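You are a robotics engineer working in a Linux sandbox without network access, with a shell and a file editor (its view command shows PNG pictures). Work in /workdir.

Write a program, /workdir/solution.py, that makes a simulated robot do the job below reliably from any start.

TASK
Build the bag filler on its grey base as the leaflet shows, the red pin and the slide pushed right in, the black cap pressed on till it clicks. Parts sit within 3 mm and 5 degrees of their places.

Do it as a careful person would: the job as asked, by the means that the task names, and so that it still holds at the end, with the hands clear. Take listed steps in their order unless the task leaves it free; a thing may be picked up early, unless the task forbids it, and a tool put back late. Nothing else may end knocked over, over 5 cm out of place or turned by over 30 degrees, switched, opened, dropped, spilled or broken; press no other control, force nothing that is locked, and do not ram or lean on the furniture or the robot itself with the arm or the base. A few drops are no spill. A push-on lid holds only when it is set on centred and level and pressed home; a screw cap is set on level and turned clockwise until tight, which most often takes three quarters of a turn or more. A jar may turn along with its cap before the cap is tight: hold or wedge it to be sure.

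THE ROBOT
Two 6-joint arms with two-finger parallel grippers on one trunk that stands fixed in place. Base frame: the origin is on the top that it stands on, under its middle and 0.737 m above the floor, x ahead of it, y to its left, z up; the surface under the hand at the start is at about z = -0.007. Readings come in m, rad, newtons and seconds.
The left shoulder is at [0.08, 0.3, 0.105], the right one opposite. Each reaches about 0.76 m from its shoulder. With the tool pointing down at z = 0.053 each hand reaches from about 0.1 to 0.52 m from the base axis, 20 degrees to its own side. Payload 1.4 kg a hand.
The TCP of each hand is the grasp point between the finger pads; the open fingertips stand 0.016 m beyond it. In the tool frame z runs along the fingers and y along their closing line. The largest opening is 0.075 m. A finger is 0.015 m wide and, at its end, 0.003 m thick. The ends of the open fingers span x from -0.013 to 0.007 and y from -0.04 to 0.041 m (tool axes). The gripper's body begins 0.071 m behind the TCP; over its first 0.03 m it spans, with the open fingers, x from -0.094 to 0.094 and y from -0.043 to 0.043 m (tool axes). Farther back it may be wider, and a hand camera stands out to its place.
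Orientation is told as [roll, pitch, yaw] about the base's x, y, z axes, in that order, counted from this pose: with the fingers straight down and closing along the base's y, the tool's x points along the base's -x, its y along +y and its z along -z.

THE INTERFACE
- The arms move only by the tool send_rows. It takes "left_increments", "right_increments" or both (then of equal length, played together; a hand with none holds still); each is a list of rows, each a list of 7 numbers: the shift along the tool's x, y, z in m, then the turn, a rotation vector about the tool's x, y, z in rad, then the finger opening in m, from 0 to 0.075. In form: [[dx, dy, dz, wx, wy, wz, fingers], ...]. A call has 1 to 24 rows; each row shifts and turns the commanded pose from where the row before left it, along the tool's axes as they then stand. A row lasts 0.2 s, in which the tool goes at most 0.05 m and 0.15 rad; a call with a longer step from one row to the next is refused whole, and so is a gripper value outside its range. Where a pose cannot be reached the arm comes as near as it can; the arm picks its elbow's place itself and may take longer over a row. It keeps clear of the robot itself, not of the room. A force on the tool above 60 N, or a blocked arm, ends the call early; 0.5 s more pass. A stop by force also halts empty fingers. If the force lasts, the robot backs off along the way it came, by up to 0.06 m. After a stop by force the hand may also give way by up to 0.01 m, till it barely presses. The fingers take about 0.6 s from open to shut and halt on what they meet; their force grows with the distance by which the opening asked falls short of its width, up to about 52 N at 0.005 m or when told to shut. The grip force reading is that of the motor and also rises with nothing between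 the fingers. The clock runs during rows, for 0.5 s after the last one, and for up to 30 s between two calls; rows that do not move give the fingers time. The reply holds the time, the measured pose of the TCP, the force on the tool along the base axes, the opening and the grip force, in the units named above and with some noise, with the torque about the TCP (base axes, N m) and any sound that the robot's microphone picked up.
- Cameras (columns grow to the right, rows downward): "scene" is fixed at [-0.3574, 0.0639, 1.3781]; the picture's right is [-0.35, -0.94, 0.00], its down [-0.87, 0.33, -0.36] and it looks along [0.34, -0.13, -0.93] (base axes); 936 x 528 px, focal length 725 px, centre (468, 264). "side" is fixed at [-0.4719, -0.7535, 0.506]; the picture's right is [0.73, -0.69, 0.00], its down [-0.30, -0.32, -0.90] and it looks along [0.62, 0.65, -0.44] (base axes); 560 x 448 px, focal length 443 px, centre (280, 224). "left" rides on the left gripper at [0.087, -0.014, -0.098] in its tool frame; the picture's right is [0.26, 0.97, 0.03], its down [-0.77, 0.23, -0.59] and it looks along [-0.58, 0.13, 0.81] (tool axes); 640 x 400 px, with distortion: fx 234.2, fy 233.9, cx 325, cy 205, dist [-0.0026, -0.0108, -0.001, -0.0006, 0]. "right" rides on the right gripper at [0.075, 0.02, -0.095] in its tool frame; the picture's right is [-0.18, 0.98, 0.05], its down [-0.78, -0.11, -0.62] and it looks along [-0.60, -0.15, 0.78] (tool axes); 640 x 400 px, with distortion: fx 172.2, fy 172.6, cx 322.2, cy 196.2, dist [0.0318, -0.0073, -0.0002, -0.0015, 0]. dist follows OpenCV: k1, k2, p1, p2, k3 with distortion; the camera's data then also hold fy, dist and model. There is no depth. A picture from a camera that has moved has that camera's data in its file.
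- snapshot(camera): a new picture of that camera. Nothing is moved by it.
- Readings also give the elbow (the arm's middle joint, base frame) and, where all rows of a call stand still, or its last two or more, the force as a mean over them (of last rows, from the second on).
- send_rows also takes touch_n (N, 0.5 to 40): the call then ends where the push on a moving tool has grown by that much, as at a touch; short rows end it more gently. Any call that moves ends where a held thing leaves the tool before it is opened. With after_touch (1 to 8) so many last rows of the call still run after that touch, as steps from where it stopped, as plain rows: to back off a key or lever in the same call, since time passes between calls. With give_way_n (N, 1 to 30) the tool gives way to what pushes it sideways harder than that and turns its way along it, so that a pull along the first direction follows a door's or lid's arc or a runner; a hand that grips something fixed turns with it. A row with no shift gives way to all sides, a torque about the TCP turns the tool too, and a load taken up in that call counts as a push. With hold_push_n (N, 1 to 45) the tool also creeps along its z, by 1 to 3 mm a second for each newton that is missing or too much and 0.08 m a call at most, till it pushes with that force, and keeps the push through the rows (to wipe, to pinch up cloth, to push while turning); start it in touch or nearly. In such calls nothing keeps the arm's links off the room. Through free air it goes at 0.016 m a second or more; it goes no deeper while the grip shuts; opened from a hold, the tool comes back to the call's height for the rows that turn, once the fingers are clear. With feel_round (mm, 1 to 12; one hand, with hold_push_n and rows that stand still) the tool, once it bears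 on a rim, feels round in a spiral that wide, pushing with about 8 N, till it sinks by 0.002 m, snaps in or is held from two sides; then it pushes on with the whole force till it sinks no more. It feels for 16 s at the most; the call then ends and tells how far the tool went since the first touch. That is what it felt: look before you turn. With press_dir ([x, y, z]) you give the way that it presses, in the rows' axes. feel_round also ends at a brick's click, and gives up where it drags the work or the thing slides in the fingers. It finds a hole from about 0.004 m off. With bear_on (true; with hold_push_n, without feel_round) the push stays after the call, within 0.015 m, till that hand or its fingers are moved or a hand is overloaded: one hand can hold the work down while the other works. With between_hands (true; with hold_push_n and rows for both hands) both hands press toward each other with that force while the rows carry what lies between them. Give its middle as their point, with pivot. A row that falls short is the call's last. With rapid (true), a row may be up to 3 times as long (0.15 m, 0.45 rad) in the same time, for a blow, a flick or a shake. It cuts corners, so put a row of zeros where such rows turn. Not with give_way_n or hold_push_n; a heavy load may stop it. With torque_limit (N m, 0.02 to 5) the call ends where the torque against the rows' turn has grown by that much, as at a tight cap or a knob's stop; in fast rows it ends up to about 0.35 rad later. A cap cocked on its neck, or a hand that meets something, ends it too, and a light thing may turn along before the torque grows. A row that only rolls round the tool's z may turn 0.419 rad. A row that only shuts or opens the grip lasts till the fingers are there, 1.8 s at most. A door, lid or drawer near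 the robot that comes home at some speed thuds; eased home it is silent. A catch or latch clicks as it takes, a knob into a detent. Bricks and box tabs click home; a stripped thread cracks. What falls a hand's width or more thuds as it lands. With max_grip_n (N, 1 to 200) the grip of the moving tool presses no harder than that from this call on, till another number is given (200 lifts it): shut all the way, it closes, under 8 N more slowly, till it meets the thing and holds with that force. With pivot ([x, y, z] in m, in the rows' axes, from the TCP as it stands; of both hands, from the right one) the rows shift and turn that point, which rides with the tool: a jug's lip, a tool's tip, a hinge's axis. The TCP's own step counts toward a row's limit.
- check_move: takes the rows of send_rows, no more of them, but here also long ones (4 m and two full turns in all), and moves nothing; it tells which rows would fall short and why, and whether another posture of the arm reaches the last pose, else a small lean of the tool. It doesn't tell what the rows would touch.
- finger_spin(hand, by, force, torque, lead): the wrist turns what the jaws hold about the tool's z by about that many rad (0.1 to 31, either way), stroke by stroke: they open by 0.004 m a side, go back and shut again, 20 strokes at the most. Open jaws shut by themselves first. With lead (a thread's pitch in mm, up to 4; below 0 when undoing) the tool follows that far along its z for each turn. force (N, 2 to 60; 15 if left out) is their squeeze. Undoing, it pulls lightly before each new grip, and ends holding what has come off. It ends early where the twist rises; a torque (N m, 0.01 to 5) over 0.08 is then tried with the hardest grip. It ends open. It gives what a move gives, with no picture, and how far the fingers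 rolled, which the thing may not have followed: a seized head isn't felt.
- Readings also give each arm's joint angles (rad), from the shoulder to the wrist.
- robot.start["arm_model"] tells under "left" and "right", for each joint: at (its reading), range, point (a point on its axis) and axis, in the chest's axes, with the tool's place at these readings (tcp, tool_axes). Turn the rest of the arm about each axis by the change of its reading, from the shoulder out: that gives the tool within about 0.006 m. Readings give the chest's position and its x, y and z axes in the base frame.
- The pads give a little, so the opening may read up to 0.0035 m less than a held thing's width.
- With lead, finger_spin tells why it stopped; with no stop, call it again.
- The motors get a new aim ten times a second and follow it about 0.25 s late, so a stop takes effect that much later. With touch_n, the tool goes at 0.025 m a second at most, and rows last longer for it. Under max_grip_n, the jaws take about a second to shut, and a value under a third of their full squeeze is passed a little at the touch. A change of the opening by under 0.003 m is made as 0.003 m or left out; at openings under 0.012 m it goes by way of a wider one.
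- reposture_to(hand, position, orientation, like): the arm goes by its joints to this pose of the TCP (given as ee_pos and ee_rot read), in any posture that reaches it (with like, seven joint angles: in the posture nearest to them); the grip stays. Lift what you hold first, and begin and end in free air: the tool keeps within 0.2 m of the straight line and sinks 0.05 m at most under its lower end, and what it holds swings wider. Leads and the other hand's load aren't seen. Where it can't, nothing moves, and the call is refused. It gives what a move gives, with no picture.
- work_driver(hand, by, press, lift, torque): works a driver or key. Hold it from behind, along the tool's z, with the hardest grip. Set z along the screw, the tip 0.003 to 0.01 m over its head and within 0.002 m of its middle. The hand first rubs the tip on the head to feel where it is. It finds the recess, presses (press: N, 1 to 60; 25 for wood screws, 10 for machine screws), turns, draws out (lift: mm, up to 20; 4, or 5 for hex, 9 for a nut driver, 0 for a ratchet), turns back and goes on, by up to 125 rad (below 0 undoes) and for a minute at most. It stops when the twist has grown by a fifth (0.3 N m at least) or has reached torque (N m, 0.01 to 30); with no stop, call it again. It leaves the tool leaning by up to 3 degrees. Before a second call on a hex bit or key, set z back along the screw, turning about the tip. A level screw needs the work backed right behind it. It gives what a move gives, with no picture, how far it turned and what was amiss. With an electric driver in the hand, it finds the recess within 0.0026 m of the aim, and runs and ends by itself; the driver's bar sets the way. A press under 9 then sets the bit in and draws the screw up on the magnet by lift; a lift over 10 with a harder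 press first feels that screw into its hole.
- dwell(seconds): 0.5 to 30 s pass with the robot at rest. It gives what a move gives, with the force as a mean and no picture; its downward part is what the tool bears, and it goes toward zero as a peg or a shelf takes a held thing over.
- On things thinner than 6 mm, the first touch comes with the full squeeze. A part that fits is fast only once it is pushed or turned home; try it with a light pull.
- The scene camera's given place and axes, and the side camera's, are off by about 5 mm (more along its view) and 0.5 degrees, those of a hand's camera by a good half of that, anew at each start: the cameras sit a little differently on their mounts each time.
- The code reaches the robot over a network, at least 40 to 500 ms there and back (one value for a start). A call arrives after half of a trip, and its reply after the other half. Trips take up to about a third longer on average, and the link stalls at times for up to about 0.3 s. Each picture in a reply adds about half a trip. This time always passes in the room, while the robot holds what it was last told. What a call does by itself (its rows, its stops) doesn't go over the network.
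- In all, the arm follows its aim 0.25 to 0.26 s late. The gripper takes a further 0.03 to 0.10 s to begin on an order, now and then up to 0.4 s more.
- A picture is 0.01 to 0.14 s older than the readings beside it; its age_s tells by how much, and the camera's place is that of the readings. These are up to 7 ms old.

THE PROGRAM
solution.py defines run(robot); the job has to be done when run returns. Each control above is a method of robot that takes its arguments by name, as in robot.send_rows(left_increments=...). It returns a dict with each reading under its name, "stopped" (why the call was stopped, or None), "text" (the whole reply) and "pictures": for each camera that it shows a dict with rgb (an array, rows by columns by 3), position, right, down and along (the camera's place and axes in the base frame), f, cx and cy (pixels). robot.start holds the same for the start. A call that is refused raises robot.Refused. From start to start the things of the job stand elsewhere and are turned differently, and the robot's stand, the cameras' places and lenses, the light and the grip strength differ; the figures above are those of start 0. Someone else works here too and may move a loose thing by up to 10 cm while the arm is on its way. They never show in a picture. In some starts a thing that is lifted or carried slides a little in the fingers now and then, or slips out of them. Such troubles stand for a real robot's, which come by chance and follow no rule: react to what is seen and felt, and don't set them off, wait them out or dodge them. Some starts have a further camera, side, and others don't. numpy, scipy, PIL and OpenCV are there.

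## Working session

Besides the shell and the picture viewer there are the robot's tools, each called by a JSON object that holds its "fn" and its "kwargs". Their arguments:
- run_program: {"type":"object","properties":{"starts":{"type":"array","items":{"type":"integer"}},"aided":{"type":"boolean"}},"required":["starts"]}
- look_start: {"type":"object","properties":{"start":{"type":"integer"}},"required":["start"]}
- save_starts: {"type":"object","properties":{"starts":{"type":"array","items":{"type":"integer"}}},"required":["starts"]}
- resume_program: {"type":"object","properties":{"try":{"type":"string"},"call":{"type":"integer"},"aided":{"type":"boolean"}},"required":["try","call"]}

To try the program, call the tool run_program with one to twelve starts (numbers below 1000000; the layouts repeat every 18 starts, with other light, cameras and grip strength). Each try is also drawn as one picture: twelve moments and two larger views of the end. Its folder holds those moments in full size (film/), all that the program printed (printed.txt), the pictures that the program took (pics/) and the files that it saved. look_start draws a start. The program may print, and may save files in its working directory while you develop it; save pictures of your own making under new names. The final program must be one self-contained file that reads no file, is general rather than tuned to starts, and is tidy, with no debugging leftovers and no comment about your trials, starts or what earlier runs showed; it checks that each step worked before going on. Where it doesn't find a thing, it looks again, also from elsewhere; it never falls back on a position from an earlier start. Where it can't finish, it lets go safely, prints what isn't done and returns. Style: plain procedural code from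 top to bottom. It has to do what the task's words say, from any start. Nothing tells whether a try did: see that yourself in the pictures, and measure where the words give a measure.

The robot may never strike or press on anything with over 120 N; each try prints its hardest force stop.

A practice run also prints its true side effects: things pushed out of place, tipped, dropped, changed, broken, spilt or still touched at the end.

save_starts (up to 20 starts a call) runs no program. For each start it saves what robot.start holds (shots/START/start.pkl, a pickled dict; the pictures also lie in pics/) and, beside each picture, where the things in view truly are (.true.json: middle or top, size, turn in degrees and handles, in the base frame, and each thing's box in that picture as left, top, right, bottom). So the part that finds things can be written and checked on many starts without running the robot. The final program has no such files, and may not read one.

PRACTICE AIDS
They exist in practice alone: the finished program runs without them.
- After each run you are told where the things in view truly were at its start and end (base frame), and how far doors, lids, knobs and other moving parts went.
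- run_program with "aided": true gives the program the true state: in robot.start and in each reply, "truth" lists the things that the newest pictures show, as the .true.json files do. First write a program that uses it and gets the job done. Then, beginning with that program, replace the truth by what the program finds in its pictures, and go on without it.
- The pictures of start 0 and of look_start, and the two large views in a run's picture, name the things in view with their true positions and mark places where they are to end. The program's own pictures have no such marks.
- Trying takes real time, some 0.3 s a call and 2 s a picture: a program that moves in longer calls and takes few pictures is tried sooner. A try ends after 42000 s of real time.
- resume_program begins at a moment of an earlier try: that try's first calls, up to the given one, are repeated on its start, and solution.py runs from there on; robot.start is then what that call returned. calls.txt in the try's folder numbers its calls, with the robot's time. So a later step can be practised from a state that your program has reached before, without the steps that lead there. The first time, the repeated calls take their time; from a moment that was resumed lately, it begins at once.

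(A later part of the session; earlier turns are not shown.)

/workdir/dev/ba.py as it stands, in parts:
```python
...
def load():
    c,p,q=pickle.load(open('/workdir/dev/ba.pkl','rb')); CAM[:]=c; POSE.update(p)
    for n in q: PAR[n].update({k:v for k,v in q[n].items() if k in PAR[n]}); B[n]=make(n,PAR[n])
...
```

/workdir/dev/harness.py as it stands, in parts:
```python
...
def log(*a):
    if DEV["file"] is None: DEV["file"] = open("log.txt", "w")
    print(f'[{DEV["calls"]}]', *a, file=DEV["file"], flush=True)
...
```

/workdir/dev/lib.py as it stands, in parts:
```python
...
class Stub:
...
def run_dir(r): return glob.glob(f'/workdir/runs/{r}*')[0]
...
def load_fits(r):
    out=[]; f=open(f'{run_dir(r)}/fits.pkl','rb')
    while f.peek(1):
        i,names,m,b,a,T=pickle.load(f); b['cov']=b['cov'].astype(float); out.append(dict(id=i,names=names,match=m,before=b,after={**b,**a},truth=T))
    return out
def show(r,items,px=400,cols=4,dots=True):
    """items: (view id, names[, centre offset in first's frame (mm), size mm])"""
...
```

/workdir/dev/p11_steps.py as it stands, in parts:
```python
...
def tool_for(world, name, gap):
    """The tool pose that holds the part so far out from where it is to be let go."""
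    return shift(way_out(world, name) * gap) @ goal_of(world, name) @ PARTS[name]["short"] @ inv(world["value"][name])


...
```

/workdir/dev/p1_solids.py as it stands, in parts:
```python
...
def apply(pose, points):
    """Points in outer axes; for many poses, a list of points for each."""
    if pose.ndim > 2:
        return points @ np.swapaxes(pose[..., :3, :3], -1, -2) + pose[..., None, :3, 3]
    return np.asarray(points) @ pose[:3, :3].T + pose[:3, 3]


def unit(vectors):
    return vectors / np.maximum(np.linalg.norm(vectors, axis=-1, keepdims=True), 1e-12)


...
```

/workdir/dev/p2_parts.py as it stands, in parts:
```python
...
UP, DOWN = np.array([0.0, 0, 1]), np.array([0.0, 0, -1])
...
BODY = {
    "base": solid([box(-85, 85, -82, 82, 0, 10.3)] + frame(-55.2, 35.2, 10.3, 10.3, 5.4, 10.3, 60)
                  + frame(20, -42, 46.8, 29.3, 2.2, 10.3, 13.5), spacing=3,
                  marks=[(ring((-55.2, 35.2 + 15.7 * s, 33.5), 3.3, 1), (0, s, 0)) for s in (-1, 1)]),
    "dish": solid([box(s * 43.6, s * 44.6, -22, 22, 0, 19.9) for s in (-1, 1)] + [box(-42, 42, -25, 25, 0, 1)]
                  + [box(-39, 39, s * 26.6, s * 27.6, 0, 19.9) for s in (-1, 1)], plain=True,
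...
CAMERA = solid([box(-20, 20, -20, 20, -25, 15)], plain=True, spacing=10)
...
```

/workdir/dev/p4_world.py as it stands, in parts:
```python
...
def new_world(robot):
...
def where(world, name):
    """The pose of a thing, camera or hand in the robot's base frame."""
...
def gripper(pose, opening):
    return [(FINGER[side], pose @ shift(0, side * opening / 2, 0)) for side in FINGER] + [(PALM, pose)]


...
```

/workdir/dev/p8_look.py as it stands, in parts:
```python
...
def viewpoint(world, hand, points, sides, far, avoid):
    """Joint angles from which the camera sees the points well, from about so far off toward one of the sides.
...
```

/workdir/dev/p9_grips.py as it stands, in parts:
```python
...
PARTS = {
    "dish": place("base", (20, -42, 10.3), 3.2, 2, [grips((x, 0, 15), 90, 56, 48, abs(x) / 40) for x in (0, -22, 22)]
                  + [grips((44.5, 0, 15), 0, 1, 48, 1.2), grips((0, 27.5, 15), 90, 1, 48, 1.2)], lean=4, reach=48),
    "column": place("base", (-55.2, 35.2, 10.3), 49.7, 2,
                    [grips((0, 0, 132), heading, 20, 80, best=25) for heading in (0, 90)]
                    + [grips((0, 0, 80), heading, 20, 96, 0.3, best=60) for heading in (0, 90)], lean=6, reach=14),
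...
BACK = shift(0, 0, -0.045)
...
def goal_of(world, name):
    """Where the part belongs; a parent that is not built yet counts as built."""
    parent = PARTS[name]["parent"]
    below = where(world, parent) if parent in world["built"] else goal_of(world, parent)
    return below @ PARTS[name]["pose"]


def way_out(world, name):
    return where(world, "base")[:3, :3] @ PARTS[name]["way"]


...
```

{"fn": "resume_program", "kwargs": {"try": "009_start3", "call": 16, "aided": true}}

```text
start 3: the program ran to its end; ended at 161 s after 74 calls; force stops 1, the hardest at 359 N; side effects: none; picture: runs/013_start3/film.png
truly, at the start (base frame, m): filler base middle [0.336, 0.051, 0.026], turned -99.0 degrees; spill dish middle [0.475, 0.08, 0.006], turned 85.0 degrees; filler column middle [0.385, 0.192, 0.08], turned -10.0 degrees; red locking pin middle [0.343, 0.396, 0.02], turned -99.0 degrees; filler head middle [0.404, 0.304, 0.036], turned -107.0 degrees; bag spout middle [0.215, -0.066, 0.023], turned -173.0 degrees; portion slide middle [0.31, -0.226, 0.017], turned 154.0 degrees; slide cover middle [0.109, 0.057, 0.007], turned -90.0 degrees; cracker hopper middle [0.543, -0.255, 0.038], turned 113.0 degrees; hopper lid middle [0.452, -0.117, 0.01], turned -101.0 degrees; column cap middle [0.261, 0.393, 0.003], turned -97.0 degrees; filler parts board middle [0.43, 0.312, 0.011], turned -99.0 degrees; insulating bar middle [0.288, -0.4, 0.002], turned 5.0 degrees; black arm grip middle [0.443, -0.461, 0.004], turned -127.0 degrees; jaw cover middle [0.192, -0.468, 0.001], turned -21.0 degrees; brass terminal nut middle [0.243, -0.569, 0.002], turned -61.0 degrees
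truly, at the end (base frame, m): filler base middle [0.336, 0.051, 0.026], turned -99.0 degrees; spill dish middle [0.292, 0.039, 0.018], turned 80.0 degrees; filler column middle [0.389, 0.459, 0.01], turned 80.0 degrees; red locking pin middle [0.343, 0.396, 0.02], turned -99.0 degrees; filler head middle [0.404, 0.304, 0.036], turned -107.0 degrees; bag spout middle [0.215, -0.066, 0.023], turned -173.0 degrees; portion slide middle [0.31, -0.226, 0.017], turned 154.0 degrees; slide cover middle [0.109, 0.057, 0.007], turned -90.0 degrees; cracker hopper middle [0.543, -0.255, 0.038], turned 113.0 degrees; hopper lid middle [0.452, -0.117, 0.01], turned -101.0 degrees; insulating bar middle [0.288, -0.4, 0.002], turned 5.0 degrees; jaw cover middle [0.192, -0.468, 0.001], turned -21.0 degrees; filler parts board middle [0.43, 0.312, 0.011], turned -99.0 degrees; brass terminal nut middle [0.169, -0.547, 0.002], turned -81.0 degrees; black arm grip middle [0.443, -0.461, 0.004], turned -127.0 degrees; brass terminal nut middle [0.243, -0.569, 0.002], turned -61.0 degrees
```

```bash
cd /workdir/runs/013*; cut -c1-260 log.txt
```

```text
[18]  fit left  dish 0.77 moved [ 5.6 -4.4  0.4  0.1  0.2 -1.1] dish err [ 9.5 -1.6  0.1] yaw -1.1 tilt 0.2/0
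[18]  fit left  dish 0.82 moved [ 0.9 -4.9 -1.3  0.7 -1.8 -0.3] dish err [ 4.5 -2.2 -1.6] yaw -0.2 tilt 1.9/0
[18] dish left cost 1.0755619269393881 spot False grip [ 4.1  0.  22.4] [ 0.3  0.  -1. ] [0. 1. 0.]
[21]  fit left  dish 0.69 moved [-1.6  1.7  0.1 -0.2  0.  -0.5] dish err [7.9 0.2 0.2] yaw -1.6 tilt 0.2/0
[23]  fit left  dish 0.73 moved [-1.1  0.1  0.2 -0.  -0.   0.1] dish err [6.8 0.3 0.4] yaw -1.5 tilt 0.2/0
[27]  fit left  dish 0.70 moved [ 0.4 -0.1  1.3  0.6 -1.3  0.6] dish err [6.1 1.1 1.5] yaw -1.1 tilt 1.0/0
[27]  fit left  dish 0.70 moved [ 0.4 -0.1  1.5  0.6 -1.4  0.6] dish err [6.1 1.1 1.7] yaw -1.0 tilt 1.1/0
[27] picked 55.5
[30]  fit left  base 0.59 moved [ 0.2 -0.1  0.4 -0.  -0.   0.2] base err [ 4.4 -1.3  1.1] yaw -0.7 tilt 0.1/0
[30]  fit left  dish 0.51 moved [-0.5 -1.3 -2.2 -5.7  1.9 -0.4] dish err [ 3.9 -1.   4. ] yaw -1.2 tilt 5.5/3
[30]  fit left  dish 0.75 moved [-0.9 -3.2 -8.  -2.6  0.9  0.3] dish err [ 3.3 -3.5 -1.8] yaw -0.6 tilt 2.4/3
[37]  hover [ 2.4  3.5 10.5  3.1 -3.   0.1]
[38]  touch [ 1.5  0.9  6.   3.3 -2.6  0.4]
[39]  drag  [-4.  -5.7  4.7  2.5 -1.9  0.2]
[40]  erect [-3.6 -7.1  3.7 -1.1  0.5 -0. ]
[41]  push  [ 0.4 -1.6  3.8  0.1 -0.3  0.2] [3.0, -2.1, 5.7]
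[42]  relax [ 0.6 -2.5  4.   0.1 -0.3  0.1]
[45]  fit left  base 0.59 moved [ 0.1 -0.1 -0.  -0.   0.   0.1] base err [ 4.5 -1.4  1.1] yaw -0.5 tilt 0.1/0
[45]  fit left  dish 0.71 moved [ 0.1  0.1  0.2  0.1 -0.  -0.2] dish err [ 1.8 -3.2 -0.2] yaw -0.2 tilt 0.9/2
[45]  fit left  dish 0.71 moved [ 0.1  0.2  0.3  0.1  0.1 -0.3] dish err [ 1.8 -3.1 -0.1] yaw -0.3 tilt 1.0/2
[50]  hover [-1.8  2.1 10.4  2.9  3.  -0.1]
[51]  touch [ 2.1  3.9  5.6  3.8  1.9 -0.2]
[52]  drag  [ 3.  -1.8  4.2  2.8  2.4 -0.1]
[53]  erect [ 3.8 -1.4  1.4 -0.3 -0.5 -0.3]
[54]  push  [ 2.6 -0.8  1.1  0.1 -0.5 -0.3] [3.2, -2.1, 2.6]
[55]  relax [ 2.8 -0.9  1.2  0.1 -0.6 -0.5]
[58]  fit left  base 0.63 moved [ 0.  0.  0. -0.  0.  0.] base err [ 4.5 -1.4  1.1] yaw -0.5 tilt 0.1/0
[58]  fit left  dish 0.83 moved [ 1.4  1.4 -2.6 -1.3  0.2 -0.5] dish err [ 3.7 -3.6 -3. ] yaw -0.7 tilt 1.9/0
[58]  fit left  dish 0.79 moved [ 2.7  5.1  1.2  0.7 -0.2 -0.2] dish err [ 5.  -0.2  0.7] yaw -0.3 tilt 0.4/0
[58] let go [ 1.6  0.3 -2.4  0.2 -1.8 -1.1] [3.9 1.7]
[58] == checkpoint dish 67s
[60]  fit left  column 0.72 moved [11.9  0.4  0.7  0.2  0.1  2.9] column err [ 5.  -0.5  1.4] yaw 2.5 tilt 0.2/0
[60]  fit left  column 0.72 moved [12.4  3.7  0.1  0.8  0.7  3.2] column err [6.5 1.9 0.9] yaw 2.9 tilt 1.1/0
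[60] column left cost 1.9884118347664148 spot True grip [ 53.7  -0.  128.6] [-0.4 -0.  -0.9] [ 0. -1.  0.]
[63]  fit left  column 0.67 moved [ 0.7  0.1 -0.2 -0.1  0.   0. ] column err [ 5.7 -0.3  1.3] yaw 2.6 tilt 0.1/0
[66]  fit left  column 0.66 moved [ 0.2 -0.2 -0.1  0.   0.  -0.2] column err [ 5.9 -0.5  1.2] yaw 2.4 tilt 0.2/0
[71]  fit left  column 0.41 moved [-11.3   2.5   0.1   0.9   3.8   0.3] column err [10.9 -1.4 30.4] yaw 0.7 tilt 4.8/1
[71]  fit left  column 0.46 moved [-10.6   2.5  -1.4   0.5   0.7   0.2] column err [ 7.2 -0.8 29.2] yaw 0.6 tilt 1.8/1
[71] picked 19.2
[73]  fit left  column 0.41 moved [-0.3 -0.6  0.2 -0.3 -0.3  0.3] column err [ 4.   3.7 32. ] yaw 0.7 tilt 0.9/2
[73]  fit left  column 0.45 moved [ 2.4 -0.5 -5.9 -0.3 -2.4  0.4] column err [ 3.6  3.8 25.9] yaw 0.8 tilt 1.3/2
[82]     send_rows {} stopped in row 1 (left hand): the force on the tool passed its limit at 359 N (the readings are from after the stop); the commanded pose is now the measured one
[85]  fit left  column 0.07 moved [-0.3  1.7  1.  -0.7  1.3 -0.1] column err [-59.5  59.1  84.9] yaw 9.6 tilt 1.4/87
[85]  fit left  column 0.11 moved [ -2.8 -13.9  -0.3   0.8  -1.1   0.9] column err [-65.4  41.4  83.4] yaw 10.5 tilt 4.1/87
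[87]  fit left  column 0.06 moved [ 1.  -2.7 -0.2  0.1 -0.4  0.7] column err [-60.5  53.6  83.6] yaw 10.4 tilt 3.1/87
[87]  fit left  column 0.14 moved [ -1.1 -14.6  -0.6   1.2   0.1   2.2] column err [-61.8  39.9  83.2] yaw 11.8 tilt 3.6/87
[89]  fit left  column 0.08 moved [-0.4  0.8  1.6  2.2  0.8  0.3] column err [-60.1  54.1  85.3] yaw 9.9 tilt 4.0/87
[89]  fit left  column 0.12 moved [ -0.5 -11.2  -0.6  -3.   -0.1   3. ] column err [-61.6  49.4  83.2] yaw 12.8 tilt 2.6/87
[90] end 102s 15 pics
```

View /workdir/runs/013_start3/film.png

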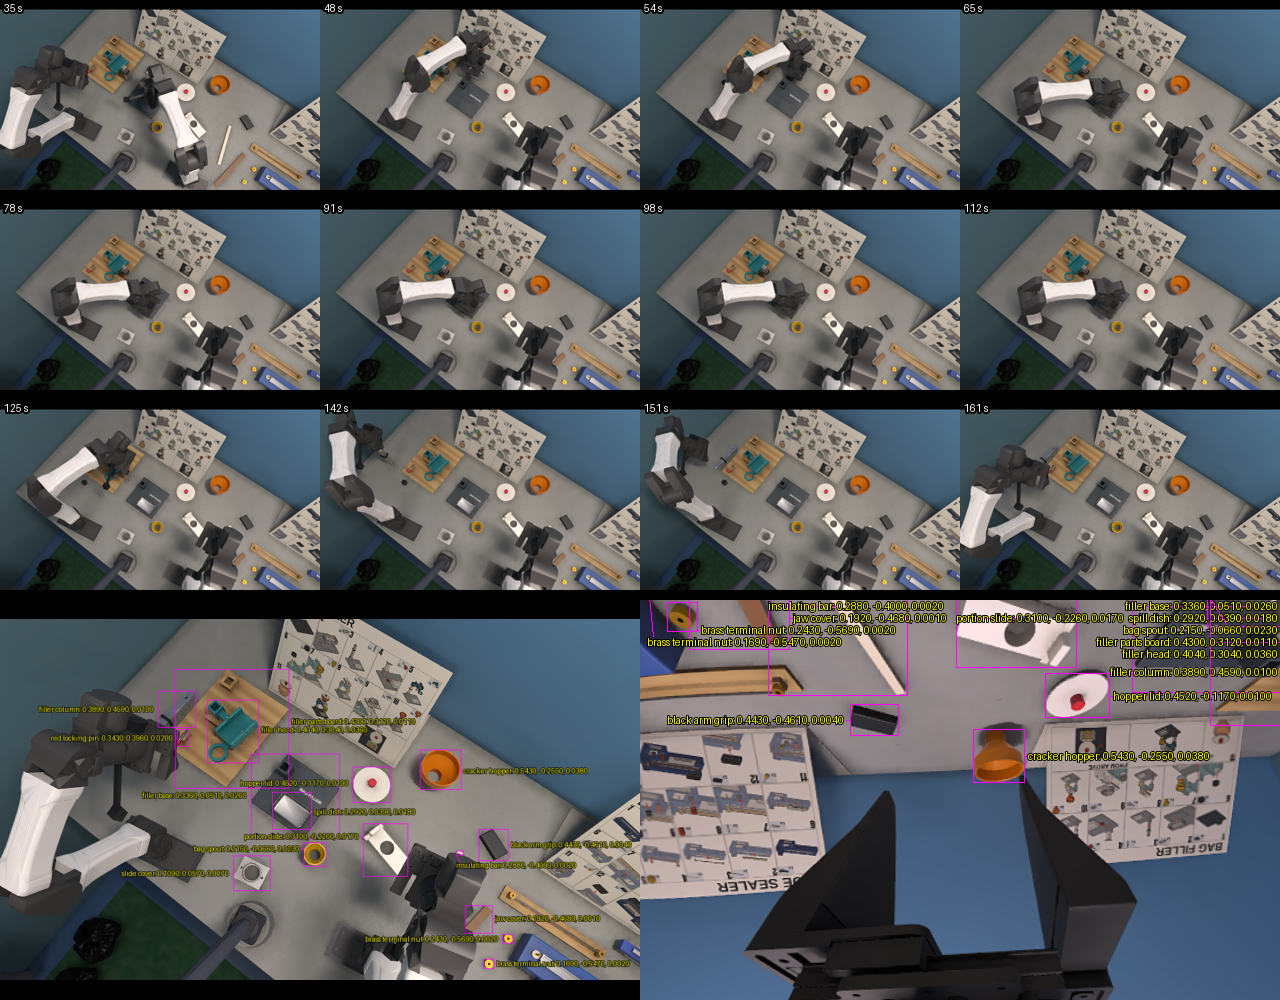

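```bash
cd /workdir/dev; cat > t.py <<'E'
from lib import *
L=pickle.load(open(run_dir('013')+'/log.pkl','rb'))
for n,name,kw,r in L:
    if 66<=n<=84 and name!='snapshot':
        rows=np.array(kw.get('left_increments')); 
        print(n,len(rows),'jaw',rows[-1,6],'maxstep',np.abs(rows[:,:3]).max().round(3),np.array(r['left_ee_pos'])*1e3,np.degrees(r['left_ee_rot']),r['left_wrist_force'],r['left_opening'],np.degrees(np.array(r['left_joint angles'])).round(0))
show('013',[(30,'dish+base'),(66,'column'),(71,'column'),(73,'column')],400,4)
E
python3 t.py; ls ../runs/013*/film
```

```text
67 2 jaw 0.042 maxstep 0.011 [383.5 193.5 135.3] [ -0.69 -22.69  -7.51] [0.1, -1.9, 1.6] 0.0418 [19.  4.  0. 99. 55. 94. 10.]
68 1 jaw 0.0 maxstep 0.0 [383.5 193.4 134.4] [ -0.57 -22.52  -7.39] [-0.4, -0.9, -0.8] 0.0198 [19.  4.  0. 99. 55. 94. 10.]
69 4 jaw 0.0 maxstep 0.012 [380.2 195.4 174.4] [ -0.23 -20.57  -7.56] [-2.2, -0.4, -4.2] 0.0192 [19.  6.  0. 87. 67. 94. 10.]
70 1 jaw 0.0 maxstep 0.008 [384.1 193.5 181.2] [ -0.52 -21.89  -7.62] [0.0, 0.7, -4.7] 0.0192 [19.  6.  0. 86. 67. 94. 10.]
72 12 jaw 0.0 maxstep 0.037 [319.1 506.7 174.7] [ -2.23 -24.01   0.97] [-1.4, -1.6, -3.7] 0.0192 [-43.   5.   0.  87.  70.  73. -39.]
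74 2 jaw 0.0 maxstep 0.013 [335.7 513.5 166.4] [ -0.4  -29.11  -0.57] [1.6, 2.0, 8.8] 0.0192 [-43.   4.   0.  92.  62.  70. -40.]
75 2 jaw 0.0 maxstep 0.01 [334.5 511.6 165.4] [  0.4  -29.97  -1.09] [0.4, 0.6, 14.5] 0.0192 [-43.   3.   0.  94.  60.  70. -39.]
76 2 jaw 0.0 maxstep 0.009 [333.5 511.2 164.5] [  0.11 -29.68  -0.8 ] [-1.3, -1.9, 16.4] 0.0192 [-43.   3.   0.  94.  61.  70. -39.]
77 3 jaw 0.0 maxstep 0.008 [333.5 511.4 162.5] [ -0.11 -29.39  -0.69] [-0.7, -0.7, 19.5] 0.0192 [-43.   3.   0.  94.  61.  70. -39.]
78 8 jaw 0.0 maxstep 0.015 [333.3 510.7 158.4] [ -0.29 -28.02  -0.8 ] [1.0, -1.0, 23.8] 0.0192 [-42.   4.   0.  94.  61.  71. -39.]
79 8 jaw 0.0 maxstep 0.013 [330.9 511.1 153.7] [ -1.32 -27.22  -0.4 ] [0.8, -2.1, 24.2] 0.0192 [-43.   5.   0.  94.  62.  71. -40.]
80 8 jaw 0.0 maxstep 0.009 [330.5 510.8 151.9] [ -0.97 -27.1   -0.29] [-0.1, -2.1, 24.9] 0.0192 [-42.   4.   0.  94.  61.  71. -40.]
81 8 jaw 0.0 maxstep 0.008 [329.1 511.2 150.1] [ -0.52 -27.39  -0.4 ] [2.6, -1.6, 34.0] 0.0192 [-43.   4.   0.  96.  60.  71. -40.]
82 1 jaw 0.042 maxstep 0.0 [304.8 503.4 110.4] [ -4.53 -18.62   2.12] [-0.8, -1.2, 0.0] 0.0422 [-43.   7.   0. 100.  62.  74. -40.]
83 3 jaw 0.042 maxstep 0.015 [289.9 502.4 153. ] [ -4.87 -18.11   2.29] [0.7, -0.3, -2.1] 0.0422 [-45.   5.   0.  92.  73.  74. -41.]
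84 4 jaw 0.075 maxstep 0.008 [260.8 513.3 157.3] [-24.81 -26.87  28.02] [1.4, 2.7, 2.2] 0.075 [-61.   3.   0.  97.  72.  55. -37.]
00_35s.png
01_48s.png
02_54s.png
03_65s.png
04_78s.png
05_91s.png
06_98s.png
07_112s.png
08_125s.png
09_142s.png
10_151s.png
11_161s.png
```

View /workdir/v/a.png

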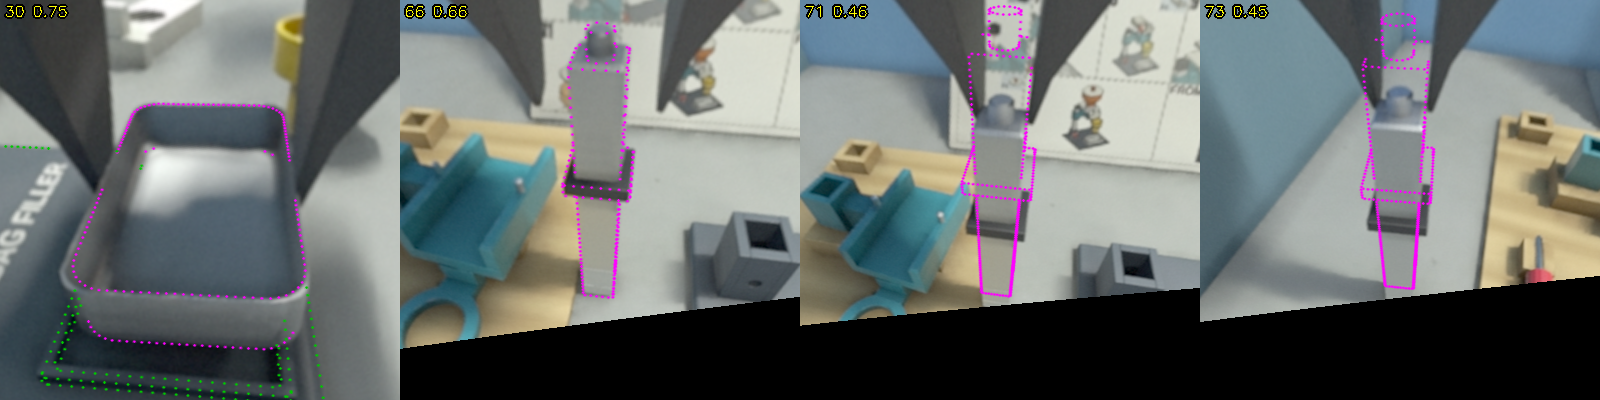

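```bash
cd /workdir/dev
cat > t.py <<'E'
from lib import *
show('013',[(27,'dish'),(30,'dish'),(45,'dish+base'),(58,'dish+base')],400,4,2)
F=load_fits('013'); f=[f for f in F if f['id']==30][-1]; w={**new_world(Stub(3)),**f['after']}
name='dish'; hand='left'; part=PARTS[name]
mouth = apply(goal_of(w, name) @ part["short"], part["tip"]) + way_out(w, name) * part["depth"]
points = mouth + np.outer([-0.005, 0.015], way_out(w, name))
across = unit(np.cross(where(w, hand + " camera")[:3, 3] - mouth, UP))
seated = tool_for(w, name, 0)
avoid = (gripper(seated, 0.075) + gripper(seated @ BACK, 0.075) + [(BODY[name], goal_of(w, name))]+ [(CAMERA, pose @ w["mount"][hand]) for pose in (seated, seated @ BACK)])
for far in (.15,.2,.25): print(viewpoint(w,'right',points,[across+.4*UP,-across+.4*UP],far,avoid),viewpoint(w,'right',points,[across+.4*UP,-across+.4*UP],far,[]))
print(mouth,across)
E
python3 t.py
```

```text
(inf, None) (inf, None)
(np.float64(5.097127569867009), array([ 1.31, -0.6 ,  0.75,  0.77, -0.41,  1.55])) (np.float64(4.892254598592903), array([ 1.23, -0.46,  0.67,  0.75, -0.37,  1.19]))
(np.float64(4.15761502087222), array([ 1.35, -0.43,  0.9 ,  0.37, -0.61,  0.7 ])) (np.float64(2.9731380038329553), array([ 0.87, -0.19,  0.18,  1.15,  0.07,  0.78]))
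[0.3  0.04 0.01] [ 1.   -0.04  0.  ]
```

View /workdir/v/a.png

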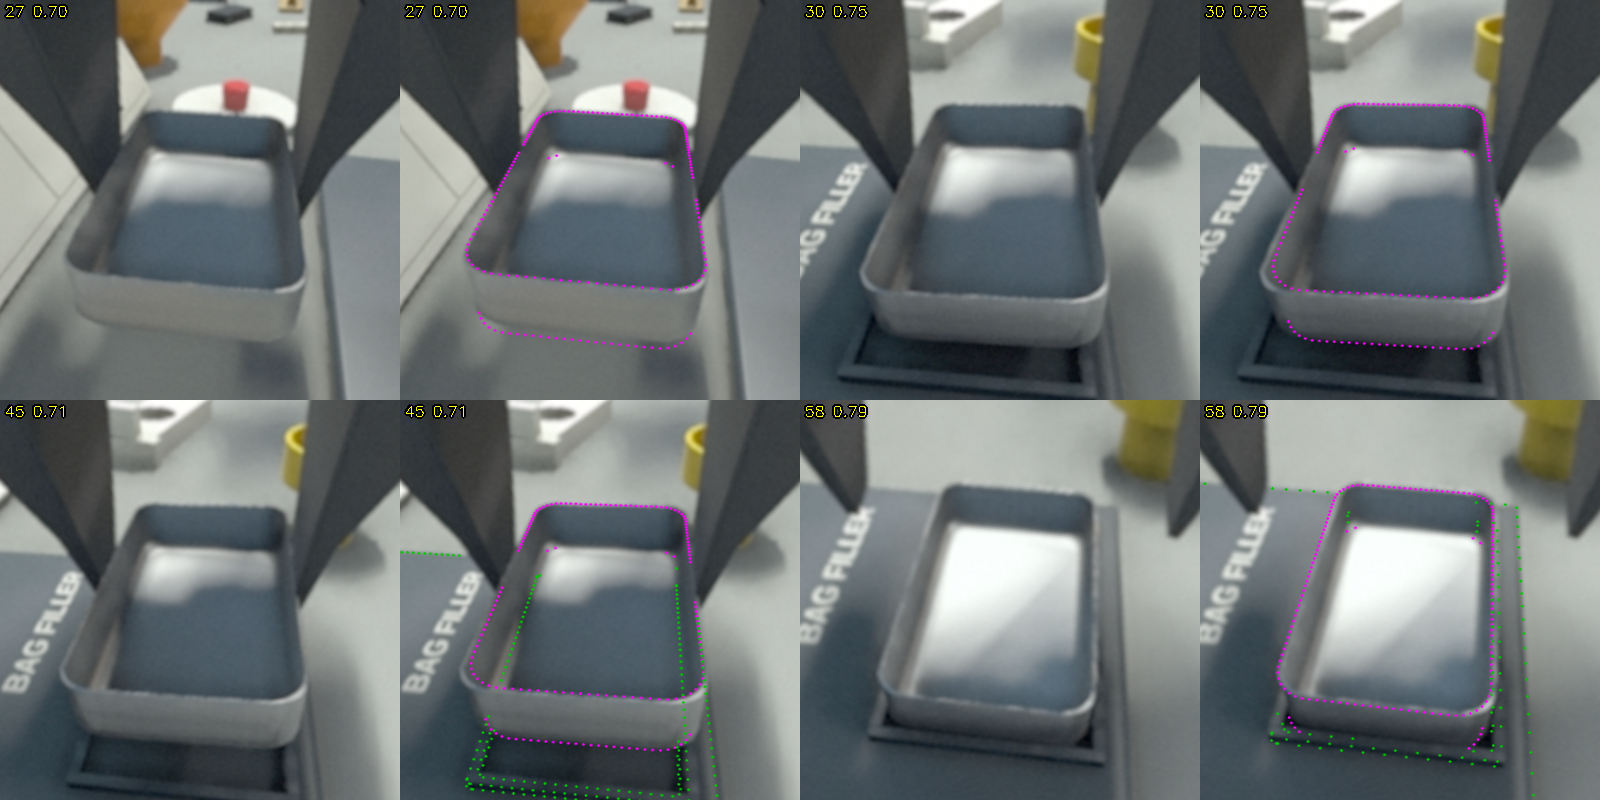

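```bash
cd /workdir/dev; cat sheet.py | head -30; sed -n 1,200p ba.py | cut -c1-220 | head -70
```

```text
import cv2,numpy as np,pickle,json,sys
def proj(p,X):
    X=(X-p['position'])@np.array([p['right'],p['down'],p['along']]).T
    K=np.array([[p['f'],0,p['cx']],[0,p.get('fy',p['f']),p['cy']],[0,0,1]])
    return cv2.projectPoints(X.reshape(-1,3),np.zeros(3),np.zeros(3),K,p.get('dist',np.zeros(5)))[0].reshape(*X.shape[:-1],2).astype('f4')
def virt(p,c,size,n,gamma=0.7,up=(0,0,1)):
    z=c-p['position']; z/=np.linalg.norm(z); x=np.cross(z,up); x/=np.linalg.norm(x); y=np.cross(z,x)
    a,b=np.meshgrid(np.linspace(-size/2,size/2,n),np.linspace(-size/2,size/2,n))
    uv=proj(p,c+a[...,None]*x+b[...,None]*y)
    im=cv2.remap(p['rgb'][...,::-1].copy(),uv[...,0],uv[...,1],cv2.INTER_CUBIC)
    return np.clip((im/255.)**gamma*255,0,255).astype('u1')
def tile(ims,w):
    ims=list(ims)
    while len(ims)%w: ims.append(np.zeros_like(ims[0]))
    return np.vstack([np.hstack(ims[i:i+w]) for i in range(0,len(ims),w)])
if __name__=='__main__':
    V=pickle.load(open('/workdir/runs/007_start1/views.pkl','rb'))
    T={t['name']:t for t in json.load(open('/workdir/shots/1/pics/000_scene.true.json'))['things']}
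    ims=[]
    for n in sys.argv[1].split(','):
      for i,v in enumerate(V):
        if n in v['name']:
            if n=='grip':
                from scipy.spatial.transform import Rotation as Rot
                R=Rot.from_euler('xyz',v['r']['right_ee_rot']).as_matrix()@np.diag([-1,1,-1]); c=np.array(v['r']['right_ee_pos'])+R@[0,0,-0.06]; s=0.27
            else: t=T[v['name']]; c=np.array(t['centre']); s=np.linalg.norm(t['size'])*1.0+0.02
            im=virt(v['pic'],c,s,int(sys.argv[2]),0.6); cv2.putText(im,str(i),(4,16),0,0.6,(0,255,255),2); ims.append(im)
    cv2.imwrite('/workdir/v/a.png',tile(ims,int(sys.argv[3])))
import pickle,json,sys,os
for f in ('p0_head','p1_solids','p3a_cam','shapes_par'): exec(open(f'/workdir/dev/{f}.py').read())
from sheet import tile
np.set_printoptions(precision=2,suppress=True,linewidth=200)
V=[v for v in pickle.load(open('/workdir/runs/007_start1/views.pkl','rb')) if v['name']!='grip']
T={t['name']:t for t in json.load(open('/workdir/shots/1/pics/000_scene.true.json'))['things']}
views=[view_of(v['pic']) for v in V]
B={n:make(n,PAR[n]) for n in PAR}
POSE={n:true_pose(n,B[n],T[TRUE[n]]) for n in PAR}
CAM=[v['pose'] for v in views]
dark=np.max([cv2.GaussianBlur(v['rgb'],(0,0),1).min(2) for v in views],0)
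sd=np.std([np.log(cv2.GaussianBlur(v['rgb'],(0,0),1)[...,2]/cv2.GaussianBlur(v['rgb'],(0,0),1)[...,0].clip(1)+1e-3) for v in views],0)
MASK=cv2.dilate(cv2.morphologyEx((sd<0.12).astype('u1'),cv2.MORPH_OPEN,np.ones((3,3))),np.ones((9,9)))>0
MASK[:150]=False
def seen(i,n,cam=None):
    cam=CAM[i] if cam is None else cam
    eye=apply(inv(POSE[n]),cam[:3,3]); P,Tn,O=all_edges(B[n],eye)
    M=inv(cam)@POSE[n]; X=apply(M,P); uv=project(views[i],X)
    ok=in_picture(views[i],uv)&(X[:,2]>0.02)
    ok[ok]=~MASK[uv[ok,1].astype(int),uv[ok,0].astype(int)]
    ok[ok]=unhidden(cam[:3,3],apply(POSE[n],P[ok]+0.25*MM*O[ok]),[(B[k],POSE[k]) for k in B])
    t=unit(project(views[i],apply(M,P+1e-4*Tn))-uv)
    return ok,P,uv,t[:,::-1]*[1,-1],eye
def overlay(i,n,size,px,pts=True):
    c=apply(POSE[n],B[n]['middle']); e=CAM[i][:3,3]; z=unit(c-e); x=unit(np.cross(z,[0,0,1])); y=np.cross(z,x)
    a,b=np.meshgrid(*[np.linspace(-size/2,size/2,px)]*2)
    im=sample(views[i]['rgb'],project(views[i],apply(inv(CAM[i]),c+a[...,None]*x+b[...,None]*y)))
    im=((im.clip(0,255)/255)**0.65*255).astype('u1')[...,::-1].copy()
    ok,P,*_=seen(i,n); d=apply(POSE[n],P[ok])-e; d=d/(d@z)[:,None]*np.linalg.norm(c-e)
    for u,v in zip(d@x,d@y):
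        if pts: cv2.circle(im,(int(((u/size+.5)*(px-1))*16),int(((v/size+.5)*(px-1))*16)),14,(255,0,255),-1,cv2.LINE_AA,4)
    cv2.putText(im,str(i),(4,16),0,0.6,(0,255,255),2)
    return im
def pick(off,st,r,sig):
    w=st*np.exp(-0.5*((off-r[:,None])/sig)**2); j=w.argmax(1); k=np.arange(len(j))
    return off[k,j],w[k,j]
def coarse(i):
    best=(-1,)
    S=[(n,seen(i,n)) for n in B]
    P=np.vstack([apply(POSE[n],s[1][s[0]]) for n,s in S]); N=np.vstack([s[3][s[0]] for n,s in S])
    k=np.random.default_rng(0).permutation(len(P))[:500]; P,N=P[k],N[k]
    g=cv2.GaussianBlur(views[i]['tone'],(0,0),1.2); gx,gy=cv2.Sobel(g,-1,1,0)/8,cv2.Sobel(g,-1,0,1)/8
    xx,xy,yy=[cv2.GaussianBlur((a*b).sum(2),(0,0),1) for a,b in((gx,gx),(gx,gy),(gy,gy))]
    m=xx+yy+4; A,Bq=(xx-yy)/m,2*xy/m; c2,s2=N[:,0]**2-N[:,1]**2,2*N[:,0]*N[:,1]
    G=np.radians(np.array([[a,b,c] for a in np.arange(-7,7.1,.5) for b in np.arange(-7,7.1,.5) for c in np.arange(-4,4.1,2)]))
    Rm=Rotation.from_rotvec(G).as_matrix(); X=apply(inv(CAM[i]),P)
    uv=project(views[i],X@Rm).round().astype(int); u,v=uv[...,0].clip(0,639),uv[...,1].clip(0,399)
    sc=(A[v,u]*c2+Bq[v,u]*s2).mean(1); j=sc.argmax(); CAM[i]=CAM[i]@pose_of(Rm[j])
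def solve(sig,shape,free=()):
    names=list(B); keys=[(n,k) for n in shape for k in PAR[n] if (n,k) not in free]
    N=6*len(V)+3*len(names)+len(keys); H=np.zeros((N,N)); g=np.zeros(N); tot=[]
    D={}
    for n,k in keys:
        for e in (1e-3,-1e-3):
            b=make(n,{**PAR[n],k:PAR[n][k]+e})
            if len(b['points'])==len(B[n]['points']): D[n,k]=b,e;break
    for i in range(len(V)):
        for m,n in enumerate(names):
            ok,P,uv,nr,eye=seen(i,n)
            if ok.sum()<10 or np.linalg.norm(eye)>0.4: continue
            uv,nr=uv[ok],nr[ok]; off,st=edge_offsets(views[i],uv,nr,int(2.5*sig)+1); r,w=pick(off,st,np.zeros(len(uv)),sig)
            tot.append(w); f=lambda cam,po,Q:((project(views[i],apply(inv(cam)@po,Q[ok]))-uv)*nr).sum(1)
            J=[f(nudged(CAM[i],e*1e-6),POSE[n],P)/1e-6 for e in np.eye(6)]+[f(CAM[i],nudged(POSE[n],e*1e-6),P)/1e-6 for e in np.eye(6)[[0,1,5]]]
            idx=list(range(6*i,6*i+6))+list(range(6*len(V)+3*m,6*len(V)+3*m+3))
            for j,key in enumerate(keys):
                if key[0]==n and key in D:
                    Q=all_edges(D[key][0],eye)[0]
                    if len(Q)==len(P): d=f(CAM[i],POSE[n],Q)/D[key][1]; J.append(np.where(abs(d)<20,d,0)); idx.append(6*len(V)+3*len(names)+j)
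            J=np.array(J).T; H[np.ix_(idx,idx)]+=J.T@(J*w[:,None]); g[idx]+=J.T@(w*r)
        W=1/np.array([.01]*3+[.06]*3)**2; s=slice(6*i,6*i+6); H[s,s]+=np.diag(W); g[s]+=W*between(CAM[i],views[i]['pose'])
```

```bash
cd /workdir/dev; python3 - <<'E'
import pickle
V=pickle.load(open('/workdir/runs/007_start1/views.pkl','rb'))
print([(i,v['name'].split()[-1]) for i,v in enumerate(V)])
E
python3 sheet.py "dish,cracker,lid" 260 6
```

```text
[(0, 'grip'), (1, 'grip'), (2, 'grip'), (3, 'grip'), (4, 'grip'), (5, 'grip'), (6, 'grip'), (7, 'grip'), (8, 'base'), (9, 'base'), (10, 'base'), (11, 'base'), (12, 'base'), (13, 'base'), (14, 'base'), (15, 'base'), (16, 'base'), (17, 'base'), (18, 'base'), (19, 'base'), (20, 'head'), (21, 'head'), (22, 'head'), (23, 'head'), (24, 'head'), (25, 'head'), (26, 'head'), (27, 'head'), (28, 'head'), (29, 'head'), (30, 'head'), (31, 'head'), (32, 'pin'), (33, 'pin'), (34, 'pin'), (35, 'pin'), (36, 'pin'), (37, 'pin'), (38, 'cap'), (39, 'cap'), (40, 'column'), (41, 'column'), (42, 'column'), (43, 'column'), (44, 'column'), (45, 'column'), (46, 'column'), (47, 'column'), (48, 'dish'), (49, 'dish'), (50, 'dish'), (51, 'dish'), (52, 'dish'), (53, 'dish'), (54, 'spout'), (55, 'spout'), (56, 'spout'), (57, 'slide'), (58, 'slide'), (59, 'slide'), (60, 'slide'), (61, 'slide'), (62, 'slide'), (63, 'slide'), (64, 'slide'), (65, 'slide'), (66, 'cover'), (67, 'cover'), (68, 'cover'), (69, 'cover'), (70, 'cover'), (71, 'cover'), (72, 'cover'), (73, 'lid'), (74, 'lid'), (75, 'lid'), (76, 'lid'), (77, 'lid')]
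```

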